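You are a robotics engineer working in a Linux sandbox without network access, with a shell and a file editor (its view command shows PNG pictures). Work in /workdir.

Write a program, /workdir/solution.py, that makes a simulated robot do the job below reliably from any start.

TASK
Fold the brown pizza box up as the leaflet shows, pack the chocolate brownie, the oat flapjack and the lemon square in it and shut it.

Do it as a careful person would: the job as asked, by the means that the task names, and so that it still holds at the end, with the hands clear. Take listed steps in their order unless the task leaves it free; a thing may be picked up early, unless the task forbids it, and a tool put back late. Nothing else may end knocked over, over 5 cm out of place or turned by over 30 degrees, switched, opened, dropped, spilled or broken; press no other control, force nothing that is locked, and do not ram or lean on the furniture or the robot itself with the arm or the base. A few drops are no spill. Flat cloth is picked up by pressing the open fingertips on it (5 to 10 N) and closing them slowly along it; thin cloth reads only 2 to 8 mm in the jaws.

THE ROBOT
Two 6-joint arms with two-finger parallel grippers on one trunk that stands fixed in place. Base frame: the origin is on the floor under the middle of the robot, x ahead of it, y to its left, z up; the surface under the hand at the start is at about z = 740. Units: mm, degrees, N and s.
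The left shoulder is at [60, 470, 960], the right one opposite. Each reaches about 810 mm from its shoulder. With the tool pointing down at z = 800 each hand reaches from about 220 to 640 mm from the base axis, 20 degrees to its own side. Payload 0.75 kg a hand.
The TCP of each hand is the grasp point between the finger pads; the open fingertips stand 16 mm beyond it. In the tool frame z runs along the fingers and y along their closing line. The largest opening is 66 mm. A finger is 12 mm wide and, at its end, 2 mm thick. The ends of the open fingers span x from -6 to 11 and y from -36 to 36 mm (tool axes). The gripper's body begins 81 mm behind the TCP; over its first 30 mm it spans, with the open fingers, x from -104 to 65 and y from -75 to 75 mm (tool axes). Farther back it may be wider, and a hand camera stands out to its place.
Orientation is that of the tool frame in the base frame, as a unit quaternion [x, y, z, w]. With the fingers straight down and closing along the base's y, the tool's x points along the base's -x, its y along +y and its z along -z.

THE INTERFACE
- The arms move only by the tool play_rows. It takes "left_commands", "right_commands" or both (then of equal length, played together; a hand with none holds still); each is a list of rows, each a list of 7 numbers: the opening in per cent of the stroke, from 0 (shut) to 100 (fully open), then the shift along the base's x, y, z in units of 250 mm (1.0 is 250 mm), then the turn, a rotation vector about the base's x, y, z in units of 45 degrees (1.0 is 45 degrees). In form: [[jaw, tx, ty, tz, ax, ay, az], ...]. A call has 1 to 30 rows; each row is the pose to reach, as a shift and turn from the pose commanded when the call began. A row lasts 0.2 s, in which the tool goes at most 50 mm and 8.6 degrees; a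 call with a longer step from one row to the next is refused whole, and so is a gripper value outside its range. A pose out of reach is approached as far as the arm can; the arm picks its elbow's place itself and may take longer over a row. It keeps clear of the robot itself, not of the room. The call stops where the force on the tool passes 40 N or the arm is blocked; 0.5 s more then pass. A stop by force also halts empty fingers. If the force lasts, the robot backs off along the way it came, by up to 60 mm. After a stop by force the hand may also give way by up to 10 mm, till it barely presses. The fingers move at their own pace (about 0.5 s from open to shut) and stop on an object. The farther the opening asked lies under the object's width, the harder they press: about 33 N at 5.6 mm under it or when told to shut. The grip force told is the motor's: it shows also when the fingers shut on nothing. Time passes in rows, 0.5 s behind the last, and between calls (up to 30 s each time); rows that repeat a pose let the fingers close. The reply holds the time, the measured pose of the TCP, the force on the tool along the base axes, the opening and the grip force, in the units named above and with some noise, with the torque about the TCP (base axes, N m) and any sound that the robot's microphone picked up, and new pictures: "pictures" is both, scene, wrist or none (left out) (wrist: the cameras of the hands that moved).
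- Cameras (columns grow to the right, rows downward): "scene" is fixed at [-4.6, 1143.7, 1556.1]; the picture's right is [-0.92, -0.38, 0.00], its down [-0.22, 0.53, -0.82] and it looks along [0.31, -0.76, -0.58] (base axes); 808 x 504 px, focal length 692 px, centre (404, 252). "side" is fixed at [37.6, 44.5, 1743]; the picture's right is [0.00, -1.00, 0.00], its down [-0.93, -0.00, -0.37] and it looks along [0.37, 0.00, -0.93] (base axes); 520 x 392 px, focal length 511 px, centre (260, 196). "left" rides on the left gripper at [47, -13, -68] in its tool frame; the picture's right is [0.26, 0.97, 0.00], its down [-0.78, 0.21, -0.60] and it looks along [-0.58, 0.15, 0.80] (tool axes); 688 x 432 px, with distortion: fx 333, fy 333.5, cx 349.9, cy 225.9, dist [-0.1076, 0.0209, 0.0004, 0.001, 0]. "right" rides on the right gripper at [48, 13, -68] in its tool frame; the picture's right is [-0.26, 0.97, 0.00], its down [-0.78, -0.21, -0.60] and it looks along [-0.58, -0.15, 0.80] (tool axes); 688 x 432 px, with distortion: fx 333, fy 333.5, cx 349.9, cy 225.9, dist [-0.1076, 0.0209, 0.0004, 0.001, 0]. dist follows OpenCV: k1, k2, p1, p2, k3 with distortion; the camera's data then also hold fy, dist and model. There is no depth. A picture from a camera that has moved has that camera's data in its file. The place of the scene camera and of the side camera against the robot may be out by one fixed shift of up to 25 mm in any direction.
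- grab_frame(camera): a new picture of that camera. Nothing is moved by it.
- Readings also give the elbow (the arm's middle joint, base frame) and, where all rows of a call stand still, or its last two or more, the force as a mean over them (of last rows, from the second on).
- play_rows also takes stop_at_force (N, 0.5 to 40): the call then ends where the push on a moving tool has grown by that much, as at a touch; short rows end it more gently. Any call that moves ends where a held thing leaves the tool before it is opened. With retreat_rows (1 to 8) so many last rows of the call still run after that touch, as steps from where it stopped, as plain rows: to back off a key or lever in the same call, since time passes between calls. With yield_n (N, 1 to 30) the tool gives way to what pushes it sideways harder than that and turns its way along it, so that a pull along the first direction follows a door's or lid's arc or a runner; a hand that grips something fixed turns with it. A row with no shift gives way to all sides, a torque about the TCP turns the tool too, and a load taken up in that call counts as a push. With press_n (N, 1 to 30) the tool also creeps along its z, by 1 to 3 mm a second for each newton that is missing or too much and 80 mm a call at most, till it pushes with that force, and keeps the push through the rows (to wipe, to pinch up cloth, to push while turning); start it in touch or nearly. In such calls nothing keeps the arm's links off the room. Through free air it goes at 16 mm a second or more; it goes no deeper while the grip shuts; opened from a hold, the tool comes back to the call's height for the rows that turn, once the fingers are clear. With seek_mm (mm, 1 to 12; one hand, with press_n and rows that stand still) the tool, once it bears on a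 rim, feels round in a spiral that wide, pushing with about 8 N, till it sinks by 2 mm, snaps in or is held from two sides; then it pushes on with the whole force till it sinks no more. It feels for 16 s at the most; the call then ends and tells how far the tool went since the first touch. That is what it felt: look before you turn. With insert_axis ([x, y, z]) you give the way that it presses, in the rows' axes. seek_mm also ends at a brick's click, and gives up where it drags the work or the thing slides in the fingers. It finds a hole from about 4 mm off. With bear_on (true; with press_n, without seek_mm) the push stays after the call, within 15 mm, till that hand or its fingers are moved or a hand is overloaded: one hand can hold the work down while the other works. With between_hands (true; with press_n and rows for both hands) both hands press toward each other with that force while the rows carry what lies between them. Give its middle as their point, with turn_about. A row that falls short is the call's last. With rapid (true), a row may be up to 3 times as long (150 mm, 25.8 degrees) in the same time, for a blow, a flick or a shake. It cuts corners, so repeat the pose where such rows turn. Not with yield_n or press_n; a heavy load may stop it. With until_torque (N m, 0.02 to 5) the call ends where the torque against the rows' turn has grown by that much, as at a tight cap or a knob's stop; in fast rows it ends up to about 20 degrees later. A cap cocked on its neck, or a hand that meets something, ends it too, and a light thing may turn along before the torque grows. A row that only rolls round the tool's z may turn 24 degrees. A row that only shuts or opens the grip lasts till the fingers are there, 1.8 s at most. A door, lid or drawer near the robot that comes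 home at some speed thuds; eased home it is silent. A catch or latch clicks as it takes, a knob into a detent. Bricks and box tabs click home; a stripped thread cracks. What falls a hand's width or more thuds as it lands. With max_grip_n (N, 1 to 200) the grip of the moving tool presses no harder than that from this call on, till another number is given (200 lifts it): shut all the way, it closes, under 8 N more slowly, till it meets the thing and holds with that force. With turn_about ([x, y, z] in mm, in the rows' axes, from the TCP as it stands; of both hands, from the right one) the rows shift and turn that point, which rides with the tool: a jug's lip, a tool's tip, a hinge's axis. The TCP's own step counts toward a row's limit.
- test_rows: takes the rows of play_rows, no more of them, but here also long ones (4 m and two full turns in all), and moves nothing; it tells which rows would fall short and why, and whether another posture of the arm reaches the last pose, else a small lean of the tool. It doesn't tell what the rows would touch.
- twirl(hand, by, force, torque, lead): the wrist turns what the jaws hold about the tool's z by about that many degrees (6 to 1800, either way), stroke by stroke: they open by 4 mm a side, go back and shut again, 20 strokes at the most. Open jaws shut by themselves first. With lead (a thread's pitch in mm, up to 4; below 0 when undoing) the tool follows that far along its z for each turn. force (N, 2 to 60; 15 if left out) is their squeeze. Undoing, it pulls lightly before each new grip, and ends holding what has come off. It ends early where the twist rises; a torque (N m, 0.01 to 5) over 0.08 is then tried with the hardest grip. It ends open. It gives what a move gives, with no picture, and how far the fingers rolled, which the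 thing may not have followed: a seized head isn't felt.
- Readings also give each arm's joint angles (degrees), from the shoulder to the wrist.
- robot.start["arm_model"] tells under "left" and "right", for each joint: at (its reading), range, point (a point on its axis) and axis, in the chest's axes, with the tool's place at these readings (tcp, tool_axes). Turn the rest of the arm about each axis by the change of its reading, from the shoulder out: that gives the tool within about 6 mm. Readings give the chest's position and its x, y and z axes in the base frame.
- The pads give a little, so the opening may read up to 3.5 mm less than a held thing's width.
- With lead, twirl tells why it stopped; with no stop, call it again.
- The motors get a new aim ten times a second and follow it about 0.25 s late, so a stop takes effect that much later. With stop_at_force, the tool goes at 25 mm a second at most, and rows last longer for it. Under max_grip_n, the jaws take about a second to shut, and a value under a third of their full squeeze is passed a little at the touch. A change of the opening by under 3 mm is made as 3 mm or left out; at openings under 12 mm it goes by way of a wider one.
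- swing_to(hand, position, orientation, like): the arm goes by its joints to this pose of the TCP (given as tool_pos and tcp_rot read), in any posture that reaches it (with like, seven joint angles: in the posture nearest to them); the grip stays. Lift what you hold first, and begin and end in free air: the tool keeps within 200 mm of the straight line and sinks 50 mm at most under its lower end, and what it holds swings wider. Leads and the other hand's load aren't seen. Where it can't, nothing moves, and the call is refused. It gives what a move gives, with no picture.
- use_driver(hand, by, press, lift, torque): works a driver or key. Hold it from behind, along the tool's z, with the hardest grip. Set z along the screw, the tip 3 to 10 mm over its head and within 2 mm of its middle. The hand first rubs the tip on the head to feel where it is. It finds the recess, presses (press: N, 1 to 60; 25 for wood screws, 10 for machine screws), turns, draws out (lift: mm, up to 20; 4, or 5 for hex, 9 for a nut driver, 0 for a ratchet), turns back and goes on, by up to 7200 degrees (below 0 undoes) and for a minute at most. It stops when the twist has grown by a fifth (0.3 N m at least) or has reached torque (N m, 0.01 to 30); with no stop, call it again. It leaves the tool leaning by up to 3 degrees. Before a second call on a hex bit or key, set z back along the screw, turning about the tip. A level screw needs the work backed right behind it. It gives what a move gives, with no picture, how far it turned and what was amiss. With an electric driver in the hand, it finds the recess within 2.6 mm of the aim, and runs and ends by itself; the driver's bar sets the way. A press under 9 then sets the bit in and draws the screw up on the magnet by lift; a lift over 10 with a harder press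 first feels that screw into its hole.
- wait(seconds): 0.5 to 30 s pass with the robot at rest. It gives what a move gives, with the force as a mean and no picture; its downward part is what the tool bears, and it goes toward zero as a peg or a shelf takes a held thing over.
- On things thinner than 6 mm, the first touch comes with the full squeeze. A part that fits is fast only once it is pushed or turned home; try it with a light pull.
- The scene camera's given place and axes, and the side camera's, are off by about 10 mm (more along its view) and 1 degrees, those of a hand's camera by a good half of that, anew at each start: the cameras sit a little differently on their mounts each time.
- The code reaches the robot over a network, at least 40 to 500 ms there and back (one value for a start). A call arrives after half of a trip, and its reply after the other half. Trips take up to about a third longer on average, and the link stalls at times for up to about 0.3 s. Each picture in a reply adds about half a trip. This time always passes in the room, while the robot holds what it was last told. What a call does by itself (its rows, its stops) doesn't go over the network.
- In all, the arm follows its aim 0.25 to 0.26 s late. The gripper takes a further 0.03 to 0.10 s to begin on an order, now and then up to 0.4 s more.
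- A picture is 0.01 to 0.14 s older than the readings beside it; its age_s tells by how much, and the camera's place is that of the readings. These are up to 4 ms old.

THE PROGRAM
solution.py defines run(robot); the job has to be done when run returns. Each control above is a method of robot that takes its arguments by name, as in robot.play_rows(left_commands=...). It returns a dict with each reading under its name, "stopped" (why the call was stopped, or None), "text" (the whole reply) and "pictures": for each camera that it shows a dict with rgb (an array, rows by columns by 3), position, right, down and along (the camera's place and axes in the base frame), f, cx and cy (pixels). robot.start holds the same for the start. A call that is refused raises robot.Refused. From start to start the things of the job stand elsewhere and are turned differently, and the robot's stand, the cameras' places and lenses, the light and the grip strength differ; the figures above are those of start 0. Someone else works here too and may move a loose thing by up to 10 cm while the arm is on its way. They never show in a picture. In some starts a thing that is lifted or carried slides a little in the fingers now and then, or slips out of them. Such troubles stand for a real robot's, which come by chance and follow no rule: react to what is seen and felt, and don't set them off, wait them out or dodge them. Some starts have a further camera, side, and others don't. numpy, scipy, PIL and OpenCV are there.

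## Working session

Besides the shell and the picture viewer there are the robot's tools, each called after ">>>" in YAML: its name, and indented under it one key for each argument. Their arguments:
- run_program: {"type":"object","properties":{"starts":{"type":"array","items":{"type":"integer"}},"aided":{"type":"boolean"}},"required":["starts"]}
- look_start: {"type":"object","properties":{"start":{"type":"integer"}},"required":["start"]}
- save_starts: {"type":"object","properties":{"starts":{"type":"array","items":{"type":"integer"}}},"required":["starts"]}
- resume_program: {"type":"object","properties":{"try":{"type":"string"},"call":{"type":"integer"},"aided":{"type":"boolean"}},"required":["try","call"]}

Start 0 reads:
t: 0.0
left_tool_pos: [389.7, 147.1, 974.5]
left_tcp_rot: [0.002, 1.0, 0.005, -0.006]
left_force: [1.0, 0.2, -0.7]
left_wrist_torque: [-0.01, 0.05, 0.01]
left_grip_width: 66.0
left_grasp_force: 0.1
left_joint angles: [44.4, 22.0, 0.0, 75.9, 0.1, 83.0, 44.2]
left_elbow: [179.9, 353.2, 1216.1]
right_tool_pos: [312.9, -163.6, 1059.9]
right_tcp_rot: [-0.002, 1.0, -0.006, -0.004]
right_force: [0.5, 0.9, -0.4]
right_wrist_torque: [-0.02, 0.02, 0.0]
right_grip_width: 66.0
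right_grasp_force: 0.1
right_joint angles: [50.5, 8.0, 0.0, 80.0, -0.1, 92.9, 50.2]
right_elbow: [124.1, -391.8, 1249.0]
chest position: [0.0, -0.2, 960.3]
chest axes: [[1.0, -0.0002, 0.0], [0.0002, 1.0, 0.0], [0.0, 0.0, 1.0]]
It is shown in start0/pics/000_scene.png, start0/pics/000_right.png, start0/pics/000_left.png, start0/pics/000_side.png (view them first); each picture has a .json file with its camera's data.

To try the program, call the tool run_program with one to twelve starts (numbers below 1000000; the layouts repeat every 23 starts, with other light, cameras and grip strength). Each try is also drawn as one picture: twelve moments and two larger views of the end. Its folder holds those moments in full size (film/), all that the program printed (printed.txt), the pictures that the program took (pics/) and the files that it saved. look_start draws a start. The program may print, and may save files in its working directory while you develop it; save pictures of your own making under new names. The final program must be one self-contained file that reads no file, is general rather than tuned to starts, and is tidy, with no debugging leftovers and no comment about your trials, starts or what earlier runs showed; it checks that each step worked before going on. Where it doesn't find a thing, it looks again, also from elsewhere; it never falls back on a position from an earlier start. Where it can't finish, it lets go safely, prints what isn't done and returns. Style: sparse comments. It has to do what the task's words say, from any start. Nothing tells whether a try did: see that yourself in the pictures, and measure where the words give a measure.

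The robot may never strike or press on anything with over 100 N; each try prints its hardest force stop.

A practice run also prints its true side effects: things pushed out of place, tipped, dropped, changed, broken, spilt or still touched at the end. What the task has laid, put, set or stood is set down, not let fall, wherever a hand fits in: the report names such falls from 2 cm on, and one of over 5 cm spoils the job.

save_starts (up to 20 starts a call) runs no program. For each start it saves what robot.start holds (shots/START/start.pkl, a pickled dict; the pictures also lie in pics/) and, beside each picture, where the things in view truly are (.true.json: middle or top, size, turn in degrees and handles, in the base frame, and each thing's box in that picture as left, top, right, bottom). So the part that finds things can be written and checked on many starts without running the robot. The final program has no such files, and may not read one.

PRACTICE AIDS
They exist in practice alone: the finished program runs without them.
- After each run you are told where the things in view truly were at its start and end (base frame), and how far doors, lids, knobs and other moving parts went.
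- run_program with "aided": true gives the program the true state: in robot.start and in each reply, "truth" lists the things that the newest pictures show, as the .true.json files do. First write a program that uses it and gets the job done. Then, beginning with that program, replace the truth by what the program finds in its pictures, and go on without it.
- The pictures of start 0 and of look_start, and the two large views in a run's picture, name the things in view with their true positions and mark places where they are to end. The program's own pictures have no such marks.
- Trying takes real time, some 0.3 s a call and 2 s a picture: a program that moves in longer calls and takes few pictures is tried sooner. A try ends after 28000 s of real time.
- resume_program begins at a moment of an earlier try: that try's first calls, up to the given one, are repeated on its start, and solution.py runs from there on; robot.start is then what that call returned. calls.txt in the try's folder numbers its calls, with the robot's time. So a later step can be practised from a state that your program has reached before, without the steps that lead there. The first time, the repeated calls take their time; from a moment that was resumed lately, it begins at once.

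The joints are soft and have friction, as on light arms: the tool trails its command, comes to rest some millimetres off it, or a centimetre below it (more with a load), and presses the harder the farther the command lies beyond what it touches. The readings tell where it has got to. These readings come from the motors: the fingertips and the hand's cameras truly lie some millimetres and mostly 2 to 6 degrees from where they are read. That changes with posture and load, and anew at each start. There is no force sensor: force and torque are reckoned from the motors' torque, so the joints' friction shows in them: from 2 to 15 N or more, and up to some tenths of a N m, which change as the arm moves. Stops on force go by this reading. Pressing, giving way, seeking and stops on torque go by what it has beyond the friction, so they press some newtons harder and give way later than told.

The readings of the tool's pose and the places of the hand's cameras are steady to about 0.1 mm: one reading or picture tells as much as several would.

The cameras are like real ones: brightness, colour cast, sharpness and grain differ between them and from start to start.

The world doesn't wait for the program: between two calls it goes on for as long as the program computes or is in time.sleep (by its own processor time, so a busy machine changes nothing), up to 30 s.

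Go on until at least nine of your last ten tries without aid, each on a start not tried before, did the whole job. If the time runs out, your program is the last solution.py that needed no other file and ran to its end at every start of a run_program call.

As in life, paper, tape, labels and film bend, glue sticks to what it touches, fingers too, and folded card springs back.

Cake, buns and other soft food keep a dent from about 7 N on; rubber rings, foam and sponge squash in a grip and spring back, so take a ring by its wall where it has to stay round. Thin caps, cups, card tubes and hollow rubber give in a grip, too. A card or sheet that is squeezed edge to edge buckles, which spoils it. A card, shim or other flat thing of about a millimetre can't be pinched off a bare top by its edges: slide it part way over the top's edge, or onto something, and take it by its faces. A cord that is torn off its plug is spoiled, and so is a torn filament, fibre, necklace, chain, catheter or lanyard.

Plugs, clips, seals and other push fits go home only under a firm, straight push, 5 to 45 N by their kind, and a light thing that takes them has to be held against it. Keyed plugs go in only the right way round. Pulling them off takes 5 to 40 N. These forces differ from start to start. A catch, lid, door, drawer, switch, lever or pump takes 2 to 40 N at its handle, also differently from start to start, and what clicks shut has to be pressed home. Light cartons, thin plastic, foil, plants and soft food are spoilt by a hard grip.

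```bash
cd /workdir; ls -laR . | head -50; cat start0/pics/*.json; nproc; free -g; python3 -c "import cv2, scipy, numpy; print(cv2.__version__, scipy.__version__, numpy.__version__)"; pip list 2>/dev/null
```

```text
.:
total 16
drwxr-xr-x  4 agent agent 4096 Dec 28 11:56 .
drwxr-xr-x 22 root  root  4096 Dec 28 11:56 ..
drwxr-xr-x  2 agent agent 4096 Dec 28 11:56 pics
drwxr-xr-x  3 agent agent 4096 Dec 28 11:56 start0

./pics:
total 8
drwxr-xr-x 2 agent agent 4096 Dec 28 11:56 .
drwxr-xr-x 4 agent agent 4096 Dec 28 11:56 ..

./start0:
total 12
drwxr-xr-x 3 agent agent 4096 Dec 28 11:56 .
drwxr-xr-x 4 agent agent 4096 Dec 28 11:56 ..
drwxr-xr-x 2 agent agent 4096 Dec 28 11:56 pics

./start0/pics:
total 1724
drwxr-xr-x 2 agent agent   4096 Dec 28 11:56 .
drwxr-xr-x 3 agent agent   4096 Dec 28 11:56 ..
-rw-r--r-- 1 agent agent    272 Jan  1  1970 000_left.json
-rw-r--r-- 1 agent agent 401027 Jan  1  1970 000_left.png
-rw-r--r-- 1 agent agent    276 Jan  1  1970 000_right.json
-rw-r--r-- 1 agent agent 418100 Jan  1  1970 000_right.png
-rw-r--r-- 1 agent agent    197 Jan  1  1970 000_scene.json
-rw-r--r-- 1 agent agent 638273 Jan  1  1970 000_scene.png
-rw-r--r-- 1 agent agent    191 Jan  1  1970 000_side.json
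-rw-r--r-- 1 agent agent 274464 Jan  1  1970 000_side.png
{"position": [343.3, 134.1, 1043.2], "right": [-0.2546, 0.967, 0.0116], "down": [0.7838, 0.1992, 0.5883], "along": [0.5665, 0.1588, -0.8086], "f": 333.0, "cx": 349.9, "cy": 225.9, "fy": 333.5, "dist": [-0.1076, 0.0209, 0.0004, 0.001, 0], "model": "radial", "age_s": 0.022}{"position": [266.3, -149.9, 1127.4], "right": [0.2508, 0.9679, -0.0153], "down": [0.7818, -0.1933, 0.5928], "along": [0.5708, -0.1606, -0.8052], "f": 333.0, "cx": 349.9, "cy": 225.9, "fy": 333.5, "dist": [-0.1076, 0.0209, 0.0004, 0.001, 0], "model": "radial", "age_s": 0.033}{"position": [-4.6, 1143.7, 1556.1], "right": [-0.9249, -0.3802, 0.0], "down": [-0.2188, 0.5324, -0.8177], "along": [0.3109, -0.7563, -0.5756], "f": 692.4, "cx": 404.0, "cy": 252.0, "age_s": 0.036}{"position": [37.6, 44.5, 1743.0], "right": [0.0035, -1.0, 0.0], "down": [-0.9294, -0.0033, -0.3691], "along": [0.3691, 0.0013, -0.9294], "f": 510.8, "cx": 260.0, "cy": 196.0, "age_s": 0.016}2
               total        used        free      shared  buff/cache   available
Mem:               3           0           3           0           0           3
Swap:              0           0           0
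4.12.0 1.16.1 2.3.5
```

View /workdir/start0/pics/000_scene.png

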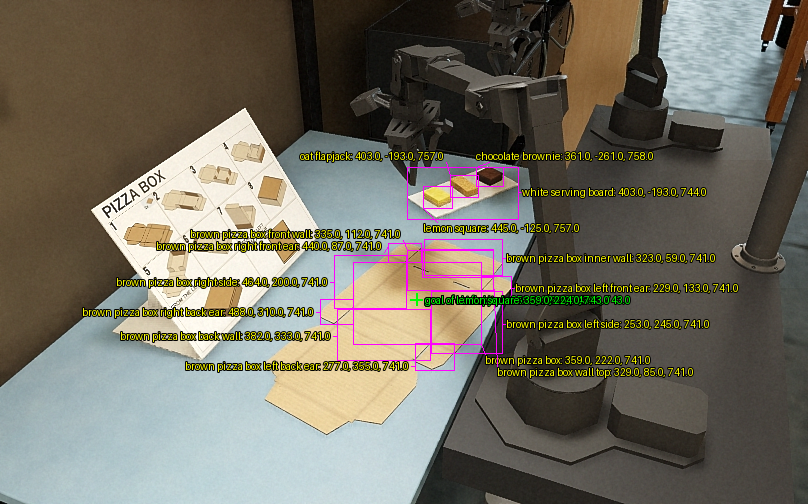

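View /workdir/start0/pics/000_side.png

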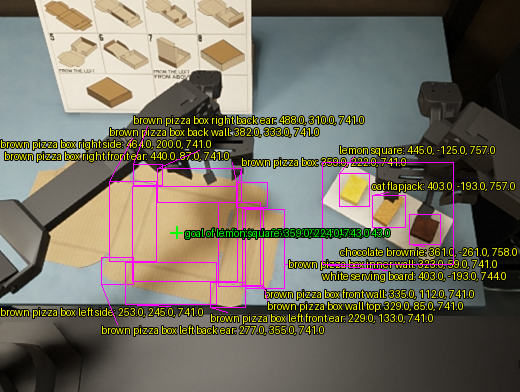

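View /workdir/start0/pics/000_left.png

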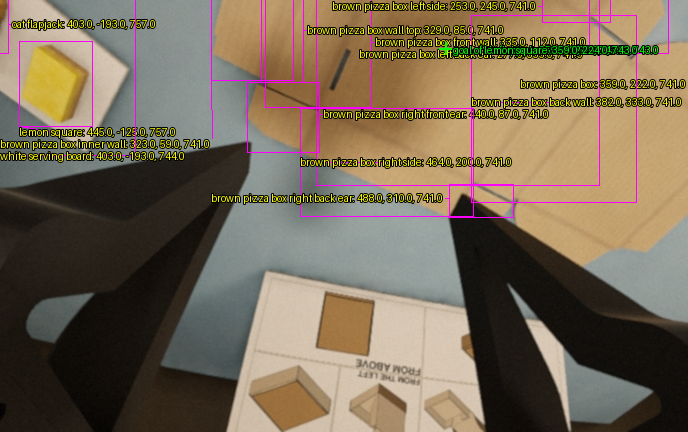

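View /workdir/start0/pics/000_right.png

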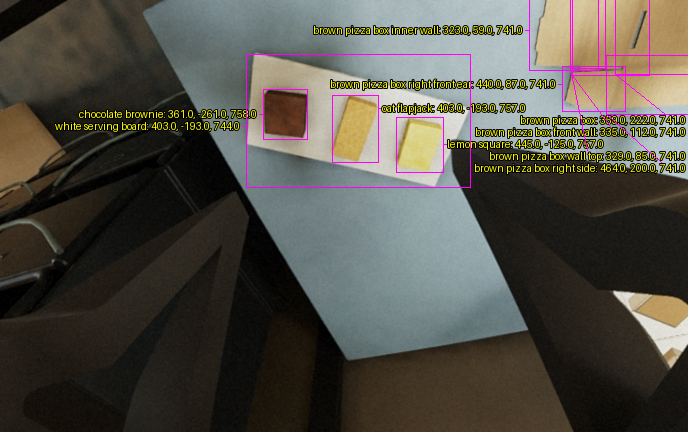

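>>> save_starts:
  starts: [0,1,2,3,4,5,6,7,8,9,10,11,12,13,14,15,16,17,18,19]

```text
shots/0: start.pkl, pics/000_scene.true.json, pics/000_right.true.json, pics/000_left.true.json, pics/000_side.true.json
shots/1: start.pkl, pics/000_scene.true.json, pics/000_right.true.json, pics/000_left.true.json, pics/000_side.true.json
shots/2: start.pkl, pics/000_scene.true.json, pics/000_right.true.json, pics/000_left.true.json, pics/000_side.true.json
shots/3: start.pkl, pics/000_scene.true.json, pics/000_right.true.json, pics/000_left.true.json, pics/000_side.true.json
shots/4: start.pkl, pics/000_scene.true.json, pics/000_right.true.json, pics/000_left.true.json, pics/000_side.true.json
shots/5: start.pkl, pics/000_scene.true.json, pics/000_right.true.json, pics/000_left.true.json, pics/000_side.true.json
shots/6: start.pkl, pics/000_scene.true.json, pics/000_right.true.json, pics/000_left.true.json, pics/000_side.true.json
shots/7: start.pkl, pics/000_scene.true.json, pics/000_right.true.json, pics/000_left.true.json, pics/000_side.true.json
shots/8: start.pkl, pics/000_scene.true.json, pics/000_right.true.json, pics/000_left.true.json, pics/000_side.true.json
shots/9: start.pkl, pics/000_scene.true.json, pics/000_right.true.json, pics/000_left.true.json, pics/000_side.true.json
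shots/10: start.pkl, pics/000_scene.true.json, pics/000_right.true.json, pics/000_left.true.json, pics/000_side.true.json
shots/11: start.pkl, pics/000_scene.true.json, pics/000_right.true.json, pics/000_left.true.json, pics/000_side.true.json
shots/12: start.pkl, pics/000_scene.true.json, pics/000_right.true.json, pics/000_left.true.json, pics/000_side.true.json
shots/13: start.pkl, pics/000_scene.true.json, pics/000_right.true.json, pics/000_left.true.json, pics/000_side.true.json
shots/14: start.pkl, pics/000_scene.true.json, pics/000_right.true.json, pics/000_left.true.json, pics/000_side.true.json
shots/15: start.pkl, pics/000_scene.true.json, pics/000_right.true.json, pics/000_left.true.json, pics/000_side.true.json
shots/16: start.pkl, pics/000_scene.true.json, pics/000_right.true.json, pics/000_left.true.json, pics/000_side.true.json
shots/17: start.pkl, pics/000_scene.true.json, pics/000_right.true.json, pics/000_left.true.json, pics/000_side.true.json
shots/18: start.pkl, pics/000_scene.true.json, pics/000_right.true.json, pics/000_left.true.json, pics/000_side.true.json
shots/19: start.pkl, pics/000_scene.true.json, pics/000_right.true.json, pics/000_left.true.json, pics/000_side.true.json
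```

>>> save_starts:
  starts: [20,21,22,23,24,25,26,27,28,29,30,31,32,33,34,35,36,37,38,39]

```text
shots/20: start.pkl, pics/000_scene.true.json, pics/000_right.true.json, pics/000_left.true.json, pics/000_side.true.json
shots/21: start.pkl, pics/000_scene.true.json, pics/000_right.true.json, pics/000_left.true.json, pics/000_side.true.json
shots/22: start.pkl, pics/000_scene.true.json, pics/000_right.true.json, pics/000_left.true.json, pics/000_side.true.json
shots/23: start.pkl, pics/000_scene.true.json, pics/000_right.true.json, pics/000_left.true.json, pics/000_side.true.json
shots/24: start.pkl, pics/000_scene.true.json, pics/000_right.true.json, pics/000_left.true.json, pics/000_side.true.json
shots/25: start.pkl, pics/000_scene.true.json, pics/000_right.true.json, pics/000_left.true.json, pics/000_side.true.json
shots/26: start.pkl, pics/000_scene.true.json, pics/000_right.true.json, pics/000_left.true.json, pics/000_side.true.json
shots/27: start.pkl, pics/000_scene.true.json, pics/000_right.true.json, pics/000_left.true.json, pics/000_side.true.json
shots/28: start.pkl, pics/000_scene.true.json, pics/000_right.true.json, pics/000_left.true.json, pics/000_side.true.json
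shots/29: start.pkl, pics/000_scene.true.json, pics/000_right.true.json, pics/000_left.true.json, pics/000_side.true.json
shots/30: start.pkl, pics/000_scene.true.json, pics/000_right.true.json, pics/000_left.true.json, pics/000_side.true.json
shots/31: start.pkl, pics/000_scene.true.json, pics/000_right.true.json, pics/000_left.true.json, pics/000_side.true.json
shots/32: start.pkl, pics/000_scene.true.json, pics/000_right.true.json, pics/000_left.true.json, pics/000_side.true.json
shots/33: start.pkl, pics/000_scene.true.json, pics/000_right.true.json, pics/000_left.true.json, pics/000_side.true.json
shots/34: start.pkl, pics/000_scene.true.json, pics/000_right.true.json, pics/000_left.true.json, pics/000_side.true.json
shots/35: start.pkl, pics/000_scene.true.json, pics/000_right.true.json, pics/000_left.true.json, pics/000_side.true.json
shots/36: start.pkl, pics/000_scene.true.json, pics/000_right.true.json, pics/000_left.true.json, pics/000_side.true.json
shots/37: start.pkl, pics/000_scene.true.json, pics/000_right.true.json, pics/000_left.true.json, pics/000_side.true.json
shots/38: start.pkl, pics/000_scene.true.json, pics/000_right.true.json, pics/000_left.true.json, pics/000_side.true.json
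shots/39: start.pkl, pics/000_scene.true.json, pics/000_right.true.json, pics/000_left.true.json, pics/000_side.true.json
```

```bash
cd /workdir; ls -R shots/0; cat shots/0/pics/000_scene.true.json; python3 -c "
import pickle
s=pickle.load(open('shots/0/start.pkl','rb'))
for k,v in s.items():
    if k=='pictures':
        for c,p in v.items(): print(c,{a:(b if a!='rgb' else b.shape) for a,b in p.items()})
    else: print(k,v)
"
```

```text
shots/0:
pics
start.pkl

shots/0/pics:
000_left.json
000_left.png
000_left.true.json
000_right.json
000_right.png
000_right.true.json
000_scene.json
000_scene.png
000_scene.true.json
000_side.json
000_side.png
000_side.true.json
{"time_s": 0.0, "things": [{"name": "brown pizza box", "centre": [359.0, 222.0, 741.0], "size": [168.0, 178.0, 3.0], "yaw": -12.0, "tilt": 0, "foot_top_z": [740.0, 743.0], "box": [353, 262, 481, 344]}, {"name": "chocolate brownie", "centre": [361.0, -261.0, 758.0], "size": [46.0, 46.0, 20.0], "yaw": -26.0, "tilt": 0, "foot_top_z": [748.0, 768.0], "box": [476, 167, 503, 186]}, {"name": "brown pizza box inside", "top": [359.0, 224.0, 743.0], "size": [141.0, 141.0], "yaw": -12.0}, {"name": "oat flapjack", "centre": [403.0, -193.0, 757.0], "size": [70.0, 34.0, 19.0], "yaw": -36.0, "tilt": 0, "foot_top_z": [748.0, 767.0], "box": [450, 175, 478, 197]}, {"name": "lemon square", "centre": [445.0, -125.0, 757.0], "size": [56.0, 40.0, 19.0], "yaw": -29.0, "tilt": 0, "foot_top_z": [748.0, 767.0], "box": [423, 186, 452, 208]}, {"name": "brown pizza box front wall", "centre": [335.0, 112.0, 741.0], "moves": "turns", "axis": [-0.98, 0.21, 0.0], "pivot": [340.0, 135.0, 741.0], "now": -0.0, "shut_open": [90.0, 0.0], "box": [407, 250, 493, 290]}, {"name": "brown pizza box right front ear", "centre": [440.0, 87.0, 741.0], "handles":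 [[431.0, 66.0, 741.0]], "moves": "turns", "axis": [-0.98, 0.21, 0.0], "pivot": [447.0, 116.0, 741.0], "now": -0.0, "shut_open": [90.0, 0.0], "box": [388, 243, 421, 262]}, {"name": "brown pizza box wall top", "centre": [329.0, 85.0, 741.0], "moves": "turns", "axis": [-0.98, 0.21, 0.0], "pivot": [330.0, 88.0, 741.0], "now": -0.0, "shut_open": [90.0, 0.0], "box": [422, 249, 493, 277]}, {"name": "brown pizza box right side", "centre": [464.0, 200.0, 741.0], "moves": "turns", "axis": [-0.21, -0.98, 0.0], "pivot": [441.0, 205.0, 741.0], "now": 0.0, "shut_open": [90.0, 0.0], "box": [334, 255, 406, 308]}, {"name": "brown pizza box inner wall", "centre": [323.0, 59.0, 741.0], "handles": [[320.0, 43.0, 741.0]], "moves": "turns", "axis": [-0.98, 0.21, 0.0], "pivot": [328.0, 82.0, 741.0], "now": 0.0, "shut_open": [90.0, 0.0], "box": [424, 239, 502, 275]}, {"name": "brown pizza box left front ear", "centre": [229.0, 133.0, 741.0], "handles": [[234.0, 108.0, 741.0]], "moves": "turns", "axis": [-0.98, 0.21, 0.0], "pivot": [234.0, 162.0, 741.0], "now": -0.0, "shut_open": [90.0, 0.0], "box": [481, 276, 511, 300]}, {"name": "brown pizza box left side", "centre": [253.0, 245.0, 741.0], "moves": "turns", "axis": [0.21, 0.98, 0.0], "pivot": [277.0, 240.0, 741.0], "now": 0.0, "shut_open": [90.0, 0.0], "box": [431, 291, 502, 353]}, {"name": "brown pizza box back wall", "centre": [382.0, 333.0, 741.0], "moves": "turns", "axis": [0.98, -0.21, 0.0], "pivot": [377.0, 309.0, 741.0], "now": -0.0, "shut_open": [90.0, 0.0], "box": [337, 309, 430, 360]}, {"name": "brown pizza box right back ear", "centre": [488.0, 310.0, 741.0], "handles": [[488.0, 331.0, 741.0]], "moves": "turns", "axis": [0.98, -0.21, 0.0], "pivot": [483.0, 283.0, 741.0], "now": 0.0, "shut_open": [90.0, 0.0], "box": [320, 299, 353,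 324]}, {"name": "white serving board", "centre": [403.0, -193.0, 744.0], "size": [110.0, 250.0, 8.0], "yaw": -32.0, "tilt": 0, "foot_top_z": [740.0, 748.0], "box": [407, 167, 518, 219]}, {"name": "brown pizza box left back ear", "centre": [277.0, 355.0, 741.0], "handles": [[291.0, 373.0, 741.0]], "moves": "turns", "axis": [0.98, -0.21, 0.0], "pivot": [270.0, 329.0, 741.0], "now": 0.0, "shut_open": [90.0, 0.0], "box": [415, 343, 454, 370]}]}stopped None
text t: 0.0
left_tool_pos: [389.7, 147.1, 974.5]
left_tcp_rot: [0.002, 1.0, 0.005, -0.006]
left_force: [1.0, 0.2, -0.7]
left_wrist_torque: [-0.01, 0.05, 0.01]
left_grip_width: 66.0
left_grasp_force: 0.1
left_joint angles: [44.4, 22.0, 0.0, 75.9, 0.1, 83.0, 44.2]
left_elbow: [179.9, 353.2, 1216.1]
right_tool_pos: [312.9, -163.6, 1059.9]
right_tcp_rot: [-0.002, 1.0, -0.006, -0.004]
right_force: [0.5, 0.9, -0.4]
right_wrist_torque: [-0.02, 0.02, 0.0]
right_grip_width: 66.0
right_grasp_force: 0.1
right_joint angles: [50.5, 8.0, 0.0, 80.0, -0.1, 92.9, 50.2]
right_elbow: [124.1, -391.8, 1249.0]
chest position: [0.0, -0.2, 960.3]
chest axes: [[1.0, -0.0002, 0.0], [0.0002, 1.0, 0.0], [0.0, 0.0, 1.0]]
t 0.0
left_tool_pos [389.7, 147.1, 974.5]
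left_tcp_rot [0.002, 1.0, 0.005, -0.006]
left_force [1.0, 0.2, -0.7]
left_wrist_torque [-0.01, 0.05, 0.01]
left_grip_width 66.0
left_grasp_force 0.1
left_joint angles [44.4, 22.0, 0.0, 75.9, 0.1, 83.0, 44.2]
left_elbow [179.9, 353.2, 1216.1]
right_tool_pos [312.9, -163.6, 1059.9]
right_tcp_rot [-0.002, 1.0, -0.006, -0.004]
right_force [0.5, 0.9, -0.4]
right_wrist_torque [-0.02, 0.02, 0.0]
right_grip_width 66.0
right_grasp_force 0.1
right_joint angles [50.5, 8.0, 0.0, 80.0, -0.1, 92.9, 50.2]
right_elbow [124.1, -391.8, 1249.0]
chest position [0.0, -0.2, 960.3]
chest axes [[1.0, -0.0002, 0.0], [0.0002, 1.0, 0.0], [0.0, 0.0, 1.0]]
scene {'position': array([  -4.6, 1143.7, 1556.1]), 'right': array([-0.9249, -0.3802,  0.    ]), 'down': array([-0.2188,  0.5324, -0.8177]), 'along': array([ 0.3109, -0.7563, -0.5756]), 'f': 692.4, 'cx': 404.0, 'cy': 252.0, 'age_s': 0.036, 'rgb': (504, 808, 3)}
right {'position': array([ 266.3, -149.9, 1127.4]), 'right': array([ 0.2508,  0.9679, -0.0153]), 'down': array([ 0.7818, -0.1933,  0.5928]), 'along': array([ 0.5708, -0.1606, -0.8052]), 'f': 333.0, 'cx': 349.9, 'cy': 225.9, 'fy': 333.5, 'dist': array([-0.1076,  0.0209,  0.0004,  0.001 ,  0.    ]), 'model': 'radial', 'age_s': 0.033, 'rgb': (432, 688, 3)}
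left {'position': array([ 343.3,  134.1, 1043.2]), 'right': array([-0.2546,  0.967 ,  0.0116]), 'down': array([0.7838, 0.1992, 0.5883]), 'along': array([ 0.5665,  0.1588, -0.8086]), 'f': 333.0, 'cx': 349.9, 'cy': 225.9, 'fy': 333.5, 'dist': array([-0.1076,  0.0209,  0.0004,  0.001 ,  0.    ]), 'model': 'radial', 'age_s': 0.022, 'rgb': (432, 688, 3)}
side {'position': array([  37.6,   44.5, 1743. ]), 'right': array([ 0.0035, -1.    ,  0.    ]), 'down': array([-0.9294, -0.0033, -0.3691]), 'along': array([ 0.3691,  0.0013, -0.9294]), 'f': 510.8, 'cx': 260.0, 'cy': 196.0, 'age_s': 0.016, 'rgb': (392, 520, 3)}
arm_model {'left': {'at': [44.36, 22.0, 0.0, 75.95, 0.07, 83.0, 44.15], 'range': [[-175.0, 175.0], [-104.0, 70.0], [0.0, 0.0], [2.0, 178.0], [-175.0, 175.0], [-105.0, 126.0], [-175.0, 175.0]], 'point': [[60.0, 470.0, -48.0], [60.0, 470.0, 0.0], [60.0, 470.0, 0.0], [179.8, 352.8, 255.8], [321.5, 214.3, 228.2], [392.3, 145.1, 214.3], [390.9, 146.2, 109.6]], 'axis': [[0.0, 0.0, -1.0], [0.6991, 0.715, 0.0], [0.0, 0.0, 0.0], [0.6991, 0.715, 0.0], [-0.7081, 0.6924, 0.1384], [0.699, 0.7151, -0.0012], [0.0127, -0.0108, 0.9999]], 'slides': [False, False, False, False, False, False, False], 'tcp': [389.8, 147.2, 14.6], 'tool_axes': [[-0.9999, 0.0025, 0.0119], [0.0027, 0.9999, 0.0107], [-0.0119, 0.0108, -0.9999]]}, 'right': {'at': [50.51, 7.96, 0.0, 79.99, -0.06, 92.87, 50.23], 'range': [[-175.0, 175.0], [-104.0, 70.0], [0.0, 0.0], [2.0, 178.0], [-175.0, 175.0], [-105.0, 126.0], [-175.0, 175.0]], 'point': [[60.0, -470.0, -48.1], [60.0, -470.0, 0.0], [60.0, -470.0, 0.0], [123.9, -392.4, 288.9], [251.0, -238.2, 296.0], [314.6, -161.1, 299.6], [313.7, -162.3, 194.9]], 'axis': [[0.0, 0.0, 1.0], [-0.7717, 0.636, 0.0], [0.0, 0.0, 0.0], [-0.7717, 0.636, 0.0], [0.6355, 0.7712, 0.0358], [-0.7717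, 0.636, -0.001], [-0.0084, -0.0117, -0.9999]], 'slides': [False, False, False, False, False, False, False], 'tcp': [313.0, -163.4, 99.9], 'tool_axes': [[-1.0, -0.004, 0.0076], [-0.0041, 0.9999, -0.0117], [-0.0076, -0.0117, -0.9999]]}}
```

```bash
cd /workdir; mkdir -p tmp; python3 -c "
import pickle,cv2,numpy as np
s=pickle.load(open('shots/0/start.pkl','rb'))
im=s['pictures']['scene']['rgb'][:,:,::-1]
cv2.imwrite('tmp/a.png',cv2.resize(im[90:460,70:560],None,fx=3,fy=3,interpolation=cv2.INTER_CUBIC))
im=s['pictures']['side']['rgb'][:,:,::-1]
cv2.imwrite('tmp/b.png',cv2.resize(im,None,fx=3,fy=3,interpolation=cv2.INTER_CUBIC))
ims=[]
for i in range(24):
    s=pickle.load(open(f'shots/{i}/start.pkl','rb'))
    im=cv2.resize(s['pictures']['scene']['rgb'][:,:,::-1],(485,302),interpolation=cv2.INTER_AREA)
    cv2.putText(im,str(i)+(' side' if 'side' in s['pictures'] else ''),(5,20),0,0.7,(0,255,255),2)
    ims.append(im)
cv2.imwrite('tmp/c.png',np.vstack([np.hstack(ims[i*4:i*4+4]) for i in range(6)]))
"
python3 - <<'E'
import json,glob
for i in range(40):
    th={}
    for f in glob.glob(f'/workdir/shots/{i}/pics/*.true.json'):
        for t in json.load(open(f))['things']: th[t['name']]=t
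    print(i,[ (n.replace('brown pizza ',''),t['centre'],t['size'],t['yaw']) for n,t in th.items() if 'size' in t and 'centre' in t])
E
```

```text
0 [('box', [359.0, 222.0, 741.0], [168.0, 178.0, 3.0], -12.0), ('chocolate brownie', [361.0, -261.0, 758.0], [46.0, 46.0, 20.0], -26.0), ('oat flapjack', [403.0, -193.0, 757.0], [70.0, 34.0, 19.0], -36.0), ('lemon square', [445.0, -125.0, 757.0], [56.0, 40.0, 19.0], -29.0), ('white serving board', [403.0, -193.0, 744.0], [110.0, 250.0, 8.0], -32.0)]
1 [('box', [517.0, 308.0, 741.0], [168.0, 178.0, 3.0], -8.0), ('chocolate brownie', [443.0, -53.0, 758.0], [46.0, 46.0, 20.0], -121.0), ('oat flapjack', [507.0, -101.0, 757.0], [70.0, 34.0, 19.0], -131.0), ('lemon square', [571.0, -149.0, 757.0], [56.0, 40.0, 19.0], -124.0), ('white serving board', [507.0, -101.0, 744.0], [110.0, 250.0, 8.0], -127.0)]
2 [('box', [450.0, 213.0, 741.0], [168.0, 178.0, 3.0], -1.0), ('chocolate brownie', [446.0, -92.0, 758.0], [46.0, 46.0, 20.0], -124.0), ('oat flapjack', [507.0, -143.0, 757.0], [70.0, 34.0, 19.0], -134.0), ('lemon square', [569.0, -194.0, 757.0], [56.0, 40.0, 19.0], -127.0), ('white serving board', [507.0, -143.0, 744.0], [110.0, 250.0, 8.0], -130.0)]
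3 [('box', [434.0, 145.0, 741.0], [168.0, 178.0, 3.0], 12.0), ('chocolate brownie', [422.0, -262.0, 758.0], [46.0, 46.0, 20.0], -18.0), ('oat flapjack', [454.0, -188.0, 757.0], [70.0, 34.0, 19.0], -28.0), ('lemon square', [486.0, -115.0, 757.0], [56.0, 40.0, 19.0], -21.0), ('white serving board', [454.0, -188.0, 744.0], [110.0, 250.0, 8.0], -24.0)]
4 [('box', [476.0, 266.0, 741.0], [168.0, 178.0, 3.0], 30.0), ('chocolate brownie', [655.0, -205.0, 758.0], [46.0, 46.0, 20.0], 79.0), ('oat flapjack', [578.0, -182.0, 757.0], [70.0, 34.0, 19.0], 69.0), ('lemon square', [502.0, -159.0, 757.0], [56.0, 40.0, 19.0], 76.0)]
5 [('box', [446.0, 151.0, 741.0], [168.0, 178.0, 3.0], -17.0), ('chocolate brownie', [581.0, -244.0, 758.0], [46.0, 46.0, 20.0], 31.0), ('oat flapjack', [547.0, -172.0, 757.0], [70.0, 34.0, 19.0], 21.0), ('lemon square', [513.0, -99.0, 757.0], [56.0, 40.0, 19.0], 28.0), ('white serving board', [547.0, -172.0, 744.0], [110.0, 250.0, 8.0], 25.0)]
6 [('box', [495.0, 248.0, 741.0], [168.0, 178.0, 3.0], 20.0), ('chocolate brownie', [468.0, -50.0, 758.0], [46.0, 46.0, 20.0], -115.0), ('oat flapjack', [537.0, -91.0, 757.0], [70.0, 34.0, 19.0], -125.0), ('lemon square', [605.0, -132.0, 757.0], [56.0, 40.0, 19.0], -118.0)]
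7 [('box', [518.0, 336.0, 741.0], [168.0, 178.0, 3.0], -17.0), ('chocolate brownie', [519.0, -2.0, 758.0], [46.0, 46.0, 20.0], 121.0), ('oat flapjack', [446.0, -35.0, 757.0], [70.0, 34.0, 19.0], 111.0), ('lemon square', [373.0, -69.0, 757.0], [56.0, 40.0, 19.0], 118.0), ('white serving board', [446.0, -35.0, 744.0], [110.0, 250.0, 8.0], 115.0)]
8 [('box', [377.0, 170.0, 741.0], [168.0, 178.0, 3.0], -36.0), ('chocolate brownie', [462.0, -56.0, 758.0], [46.0, 46.0, 20.0], -153.0), ('oat flapjack', [491.0, -131.0, 757.0], [70.0, 34.0, 19.0], -163.0), ('lemon square', [520.0, -205.0, 757.0], [56.0, 40.0, 19.0], -156.0), ('white serving board', [491.0, -131.0, 744.0], [110.0, 250.0, 8.0], -159.0)]
9 [('box', [468.0, 246.0, 741.0], [168.0, 178.0, 3.0], -13.0), ('chocolate brownie', [461.0, -99.0, 758.0], [46.0, 46.0, 20.0], -126.0), ('oat flapjack', [521.0, -152.0, 757.0], [70.0, 34.0, 19.0], -136.0), ('lemon square', [580.0, -206.0, 757.0], [56.0, 40.0, 19.0], -129.0)]
10 [('box', [382.0, 184.0, 741.0], [168.0, 178.0, 3.0], -19.0), ('chocolate brownie', [324.0, -297.0, 758.0], [46.0, 46.0, 20.0], -24.0), ('oat flapjack', [364.0, -227.0, 757.0], [70.0, 34.0, 19.0], -34.0), ('lemon square', [403.0, -158.0, 757.0], [56.0, 40.0, 19.0], -27.0), ('white serving board', [364.0, -227.0, 744.0], [110.0, 250.0, 8.0], -30.0)]
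11 [('box', [459.0, 170.0, 741.0], [168.0, 178.0, 3.0], 35.0), ('chocolate brownie', [592.0, -168.0, 758.0], [46.0, 46.0, 20.0], 67.0), ('oat flapjack', [522.0, -129.0, 757.0], [70.0, 34.0, 19.0], 57.0), ('lemon square', [452.0, -91.0, 757.0], [56.0, 40.0, 19.0], 64.0), ('white serving board', [522.0, -129.0, 744.0], [110.0, 250.0, 8.0], 61.0)]
12 [('box', [505.0, 173.0, 741.0], [168.0, 178.0, 3.0], -2.0), ('chocolate brownie', [377.0, -156.0, 758.0], [46.0, 46.0, 20.0], -148.0), ('oat flapjack', [412.0, -228.0, 757.0], [70.0, 34.0, 19.0], -158.0), ('lemon square', [448.0, -299.0, 757.0], [56.0, 40.0, 19.0], -151.0), ('white serving board', [412.0, -228.0, 744.0], [110.0, 250.0, 8.0], -154.0)]
13 [('box', [450.0, 52.0, 741.0], [168.0, 178.0, 3.0], 17.0), ('chocolate brownie', [497.0, -303.0, 758.0], [46.0, 46.0, 20.0], -35.0), ('oat flapjack', [549.0, -242.0, 757.0], [70.0, 34.0, 19.0], -45.0), ('lemon square', [601.0, -182.0, 757.0], [56.0, 40.0, 19.0], -38.0), ('white serving board', [549.0, -242.0, 744.0], [110.0, 250.0, 8.0], -41.0)]
14 [('box', [393.0, 93.0, 741.0], [168.0, 178.0, 3.0], 12.0), ('chocolate brownie', [502.0, -229.0, 758.0], [46.0, 46.0, 20.0], 76.0), ('oat flapjack', [427.0, -201.0, 757.0], [70.0, 34.0, 19.0], 66.0), ('lemon square', [352.0, -173.0, 757.0], [56.0, 40.0, 19.0], 73.0), ('white serving board', [427.0, -201.0, 744.0], [110.0, 250.0, 8.0], 70.0)]
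15 [('box', [392.0, 124.0, 741.0], [168.0, 178.0, 3.0], 0.0), ('chocolate brownie', [357.0, -226.0, 758.0], [46.0, 46.0, 20.0], -130.0), ('oat flapjack', [413.0, -284.0, 757.0], [70.0, 34.0, 19.0], -140.0), ('lemon square', [468.0, -342.0, 757.0], [56.0, 40.0, 19.0], -133.0), ('white serving board', [413.0, -284.0, 744.0], [110.0, 250.0, 8.0], -136.0)]
16 [('box', [361.0, 100.0, 741.0], [168.0, 178.0, 3.0], -25.0), ('chocolate brownie', [534.0, -275.0, 758.0], [46.0, 46.0, 20.0], -6.0), ('oat flapjack', [551.0, -197.0, 757.0], [70.0, 34.0, 19.0], -16.0), ('lemon square', [568.0, -118.0, 757.0], [56.0, 40.0, 19.0], -9.0)]
17 [('box', [465.0, 60.0, 741.0], [168.0, 178.0, 3.0], -6.0), ('chocolate brownie', [407.0, -283.0, 758.0], [46.0, 46.0, 20.0], -52.0), ('oat flapjack', [476.0, -241.0, 757.0], [70.0, 34.0, 19.0], -62.0), ('lemon square', [544.0, -199.0, 757.0], [56.0, 40.0, 19.0], -55.0), ('white serving board', [476.0, -241.0, 744.0], [110.0, 250.0, 8.0], -58.0)]
18 [('box', [453.0, 99.0, 741.0], [168.0, 178.0, 3.0], 31.0), ('chocolate brownie', [468.0, -292.0, 758.0], [46.0, 46.0, 20.0], -49.0), ('oat flapjack', [533.0, -245.0, 757.0], [70.0, 34.0, 19.0], -59.0), ('lemon square', [598.0, -199.0, 757.0], [56.0, 40.0, 19.0], -52.0), ('white serving board', [533.0, -245.0, 744.0], [110.0, 250.0, 8.0], -55.0)]
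19 [('box', [477.0, 100.0, 741.0], [168.0, 178.0, 3.0], 9.0), ('chocolate brownie', [567.0, -203.0, 758.0], [46.0, 46.0, 20.0], 162.0), ('oat flapjack', [534.0, -276.0, 757.0], [70.0, 34.0, 19.0], 152.0), ('lemon square', [502.0, -349.0, 757.0], [56.0, 40.0, 19.0], 159.0), ('white serving board', [534.0, -276.0, 744.0], [110.0, 250.0, 8.0], 156.0)]
20 [('box', [355.0, 76.0, 741.0], [168.0, 178.0, 3.0], -19.0), ('chocolate brownie', [536.0, -206.0, 758.0], [46.0, 46.0, 20.0], 89.0), ('oat flapjack', [456.0, -197.0, 757.0], [70.0, 34.0, 19.0], 79.0), ('lemon square', [377.0, -187.0, 757.0], [56.0, 40.0, 19.0], 86.0), ('white serving board', [456.0, -197.0, 744.0], [110.0, 250.0, 8.0], 83.0)]
21 [('box', [489.0, 234.0, 741.0], [168.0, 178.0, 3.0], -3.0), ('chocolate brownie', [441.0, -72.0, 758.0], [46.0, 46.0, 20.0], -152.0), ('oat flapjack', [471.0, -146.0, 757.0], [70.0, 34.0, 19.0], -162.0), ('lemon square', [501.0, -220.0, 757.0], [56.0, 40.0, 19.0], -155.0), ('white serving board', [471.0, -146.0, 744.0], [110.0, 250.0, 8.0], -158.0)]
22 [('box', [308.0, 284.0, 741.0], [168.0, 178.0, 3.0], 18.0), ('chocolate brownie', [436.0, -184.0, 758.0], [46.0, 46.0, 20.0], 46.0), ('oat flapjack', [385.0, -123.0, 757.0], [70.0, 34.0, 19.0], 36.0), ('lemon square', [333.0, -62.0, 757.0], [56.0, 40.0, 19.0], 43.0), ('white serving board', [385.0, -123.0, 744.0], [110.0, 250.0, 8.0], 40.0)]
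23 [('box', [359.0, 222.0, 741.0], [168.0, 178.0, 3.0], -12.0), ('chocolate brownie', [361.0, -261.0, 758.0], [46.0, 46.0, 20.0], -26.0), ('oat flapjack', [403.0, -193.0, 757.0], [70.0, 34.0, 19.0], -36.0), ('lemon square', [445.0, -125.0, 757.0], [56.0, 40.0, 19.0], -29.0), ('white serving board', [403.0, -193.0, 744.0], [110.0, 250.0, 8.0], -32.0)]
24 [('box', [517.0, 308.0, 741.0], [168.0, 178.0, 3.0], -8.0), ('chocolate brownie', [443.0, -53.0, 758.0], [46.0, 46.0, 20.0], -121.0), ('oat flapjack', [507.0, -101.0, 757.0], [70.0, 34.0, 19.0], -131.0), ('lemon square', [571.0, -149.0, 757.0], [56.0, 40.0, 19.0], -124.0), ('white serving board', [507.0, -101.0, 744.0], [110.0, 250.0, 8.0], -127.0)]
25 [('box', [450.0, 213.0, 741.0], [168.0, 178.0, 3.0], -1.0), ('chocolate brownie', [446.0, -92.0, 758.0], [46.0, 46.0, 20.0], -124.0), ('oat flapjack', [507.0, -143.0, 757.0], [70.0, 34.0, 19.0], -134.0), ('lemon square', [569.0, -194.0, 757.0], [56.0, 40.0, 19.0], -127.0), ('white serving board', [507.0, -143.0, 744.0], [110.0, 250.0, 8.0], -130.0)]
26 [('box', [434.0, 145.0, 741.0], [168.0, 178.0, 3.0], 12.0), ('chocolate brownie', [422.0, -262.0, 758.0], [46.0, 46.0, 20.0], -18.0), ('oat flapjack', [454.0, -188.0, 757.0], [70.0, 34.0, 19.0], -28.0), ('lemon square', [486.0, -115.0, 757.0], [56.0, 40.0, 19.0], -21.0)]
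27 [('box', [476.0, 266.0, 741.0], [168.0, 178.0, 3.0], 30.0), ('chocolate brownie', [655.0, -205.0, 758.0], [46.0, 46.0, 20.0], 79.0), ('oat flapjack', [578.0, -182.0, 757.0], [70.0, 34.0, 19.0], 69.0), ('lemon square', [502.0, -159.0, 757.0], [56.0, 40.0, 19.0], 76.0), ('white serving board', [578.0, -182.0, 744.0], [110.0, 250.0, 8.0], 73.0)]
28 [('box', [446.0, 151.0, 741.0], [168.0, 178.0, 3.0], -17.0), ('chocolate brownie', [581.0, -244.0, 758.0], [46.0, 46.0, 20.0], 31.0), ('oat flapjack', [547.0, -172.0, 757.0], [70.0, 34.0, 19.0], 21.0), ('lemon square', [513.0, -99.0, 757.0], [56.0, 40.0, 19.0], 28.0)]
29 [('box', [495.0, 247.0, 741.0], [168.0, 178.0, 3.0], 20.0), ('chocolate brownie', [468.0, -50.0, 758.0], [46.0, 46.0, 20.0], -115.0), ('oat flapjack', [537.0, -91.0, 757.0], [70.0, 34.0, 19.0], -125.0), ('lemon square', [605.0, -132.0, 757.0], [56.0, 40.0, 19.0], -118.0), ('white serving board', [537.0, -91.0, 744.0], [110.0, 250.0, 8.0], -121.0)]
30 [('box', [518.0, 336.0, 741.0], [168.0, 178.0, 3.0], -17.0), ('chocolate brownie', [519.0, -2.0, 758.0], [46.0, 46.0, 20.0], 121.0), ('oat flapjack', [446.0, -35.0, 757.0], [70.0, 34.0, 19.0], 111.0), ('lemon square', [373.0, -69.0, 757.0], [56.0, 40.0, 19.0], 118.0), ('white serving board', [446.0, -35.0, 744.0], [110.0, 250.0, 8.0], 115.0), ('leaflet', [763.0, 210.0, 873.0], [420.0, 193.0, 265.0], -94.0)]
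31 [('box', [377.0, 170.0, 741.0], [168.0, 178.0, 3.0], -36.0), ('chocolate brownie', [462.0, -56.0, 758.0], [46.0, 46.0, 20.0], -153.0), ('oat flapjack', [491.0, -131.0, 757.0], [70.0, 34.0, 19.0], -163.0), ('lemon square', [520.0, -205.0, 757.0], [56.0, 40.0, 19.0], -156.0), ('white serving board', [491.0, -131.0, 744.0], [110.0, 250.0, 8.0], -159.0)]
32 [('box', [468.0, 246.0, 741.0], [168.0, 178.0, 3.0], -13.0), ('chocolate brownie', [461.0, -99.0, 758.0], [46.0, 46.0, 20.0], -126.0), ('oat flapjack', [521.0, -152.0, 757.0], [70.0, 34.0, 19.0], -136.0), ('lemon square', [580.0, -206.0, 757.0], [56.0, 40.0, 19.0], -129.0), ('white serving board', [521.0, -152.0, 744.0], [110.0, 250.0, 8.0], -132.0)]
33 [('box', [382.0, 185.0, 741.0], [168.0, 178.0, 3.0], -19.0), ('chocolate brownie', [324.0, -297.0, 758.0], [46.0, 46.0, 20.0], -24.0), ('oat flapjack', [364.0, -227.0, 757.0], [70.0, 34.0, 19.0], -34.0), ('lemon square', [404.0, -158.0, 757.0], [56.0, 40.0, 19.0], -27.0), ('white serving board', [364.0, -227.0, 744.0], [110.0, 250.0, 8.0], -30.0)]
34 [('box', [459.0, 170.0, 741.0], [168.0, 178.0, 3.0], 35.0), ('chocolate brownie', [592.0, -168.0, 758.0], [46.0, 46.0, 20.0], 67.0), ('oat flapjack', [522.0, -129.0, 757.0], [70.0, 34.0, 19.0], 57.0), ('lemon square', [452.0, -91.0, 757.0], [56.0, 40.0, 19.0], 64.0)]
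35 [('box', [505.0, 173.0, 741.0], [168.0, 178.0, 3.0], -2.0), ('chocolate brownie', [377.0, -156.0, 758.0], [46.0, 46.0, 20.0], -148.0), ('oat flapjack', [412.0, -228.0, 757.0], [70.0, 34.0, 19.0], -158.0), ('lemon square', [448.0, -299.0, 757.0], [56.0, 40.0, 19.0], -151.0), ('white serving board', [412.0, -228.0, 744.0], [110.0, 250.0, 8.0], -154.0)]
36 [('box', [450.0, 52.0, 741.0], [168.0, 178.0, 3.0], 17.0), ('chocolate brownie', [497.0, -303.0, 758.0], [46.0, 46.0, 20.0], -35.0), ('oat flapjack', [549.0, -242.0, 757.0], [70.0, 34.0, 19.0], -45.0), ('lemon square', [601.0, -182.0, 757.0], [56.0, 40.0, 19.0], -38.0), ('white serving board', [549.0, -242.0, 744.0], [110.0, 250.0, 8.0], -41.0)]
37 [('box', [393.0, 93.0, 741.0], [168.0, 178.0, 3.0], 12.0), ('chocolate brownie', [502.0, -229.0, 758.0], [46.0, 46.0, 20.0], 76.0), ('oat flapjack', [427.0, -201.0, 757.0], [70.0, 34.0, 19.0], 66.0), ('lemon square', [352.0, -173.0, 757.0], [56.0, 40.0, 19.0], 73.0), ('white serving board', [427.0, -201.0, 744.0], [110.0, 250.0, 8.0], 70.0)]
38 [('box', [392.0, 124.0, 741.0], [168.0, 178.0, 3.0], 0.0), ('chocolate brownie', [357.0, -226.0, 758.0], [46.0, 46.0, 20.0], -130.0), ('oat flapjack', [413.0, -284.0, 757.0], [70.0, 34.0, 19.0], -140.0), ('lemon square', [468.0, -342.0, 757.0], [56.0, 40.0, 19.0], -133.0), ('white serving board', [413.0, -284.0, 744.0], [110.0, 250.0, 8.0], -136.0)]
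39 [('box', [361.0, 101.0, 741.0], [168.0, 178.0, 3.0], -25.0), ('chocolate brownie', [535.0, -275.0, 758.0], [46.0, 46.0, 20.0], -6.0), ('oat flapjack', [551.0, -197.0, 757.0], [70.0, 34.0, 19.0], -16.0), ('lemon square', [568.0, -118.0, 757.0], [56.0, 40.0, 19.0], -9.0), ('white serving board', [551.0, -197.0, 744.0], [110.0, 250.0, 8.0], -12.0)]
```

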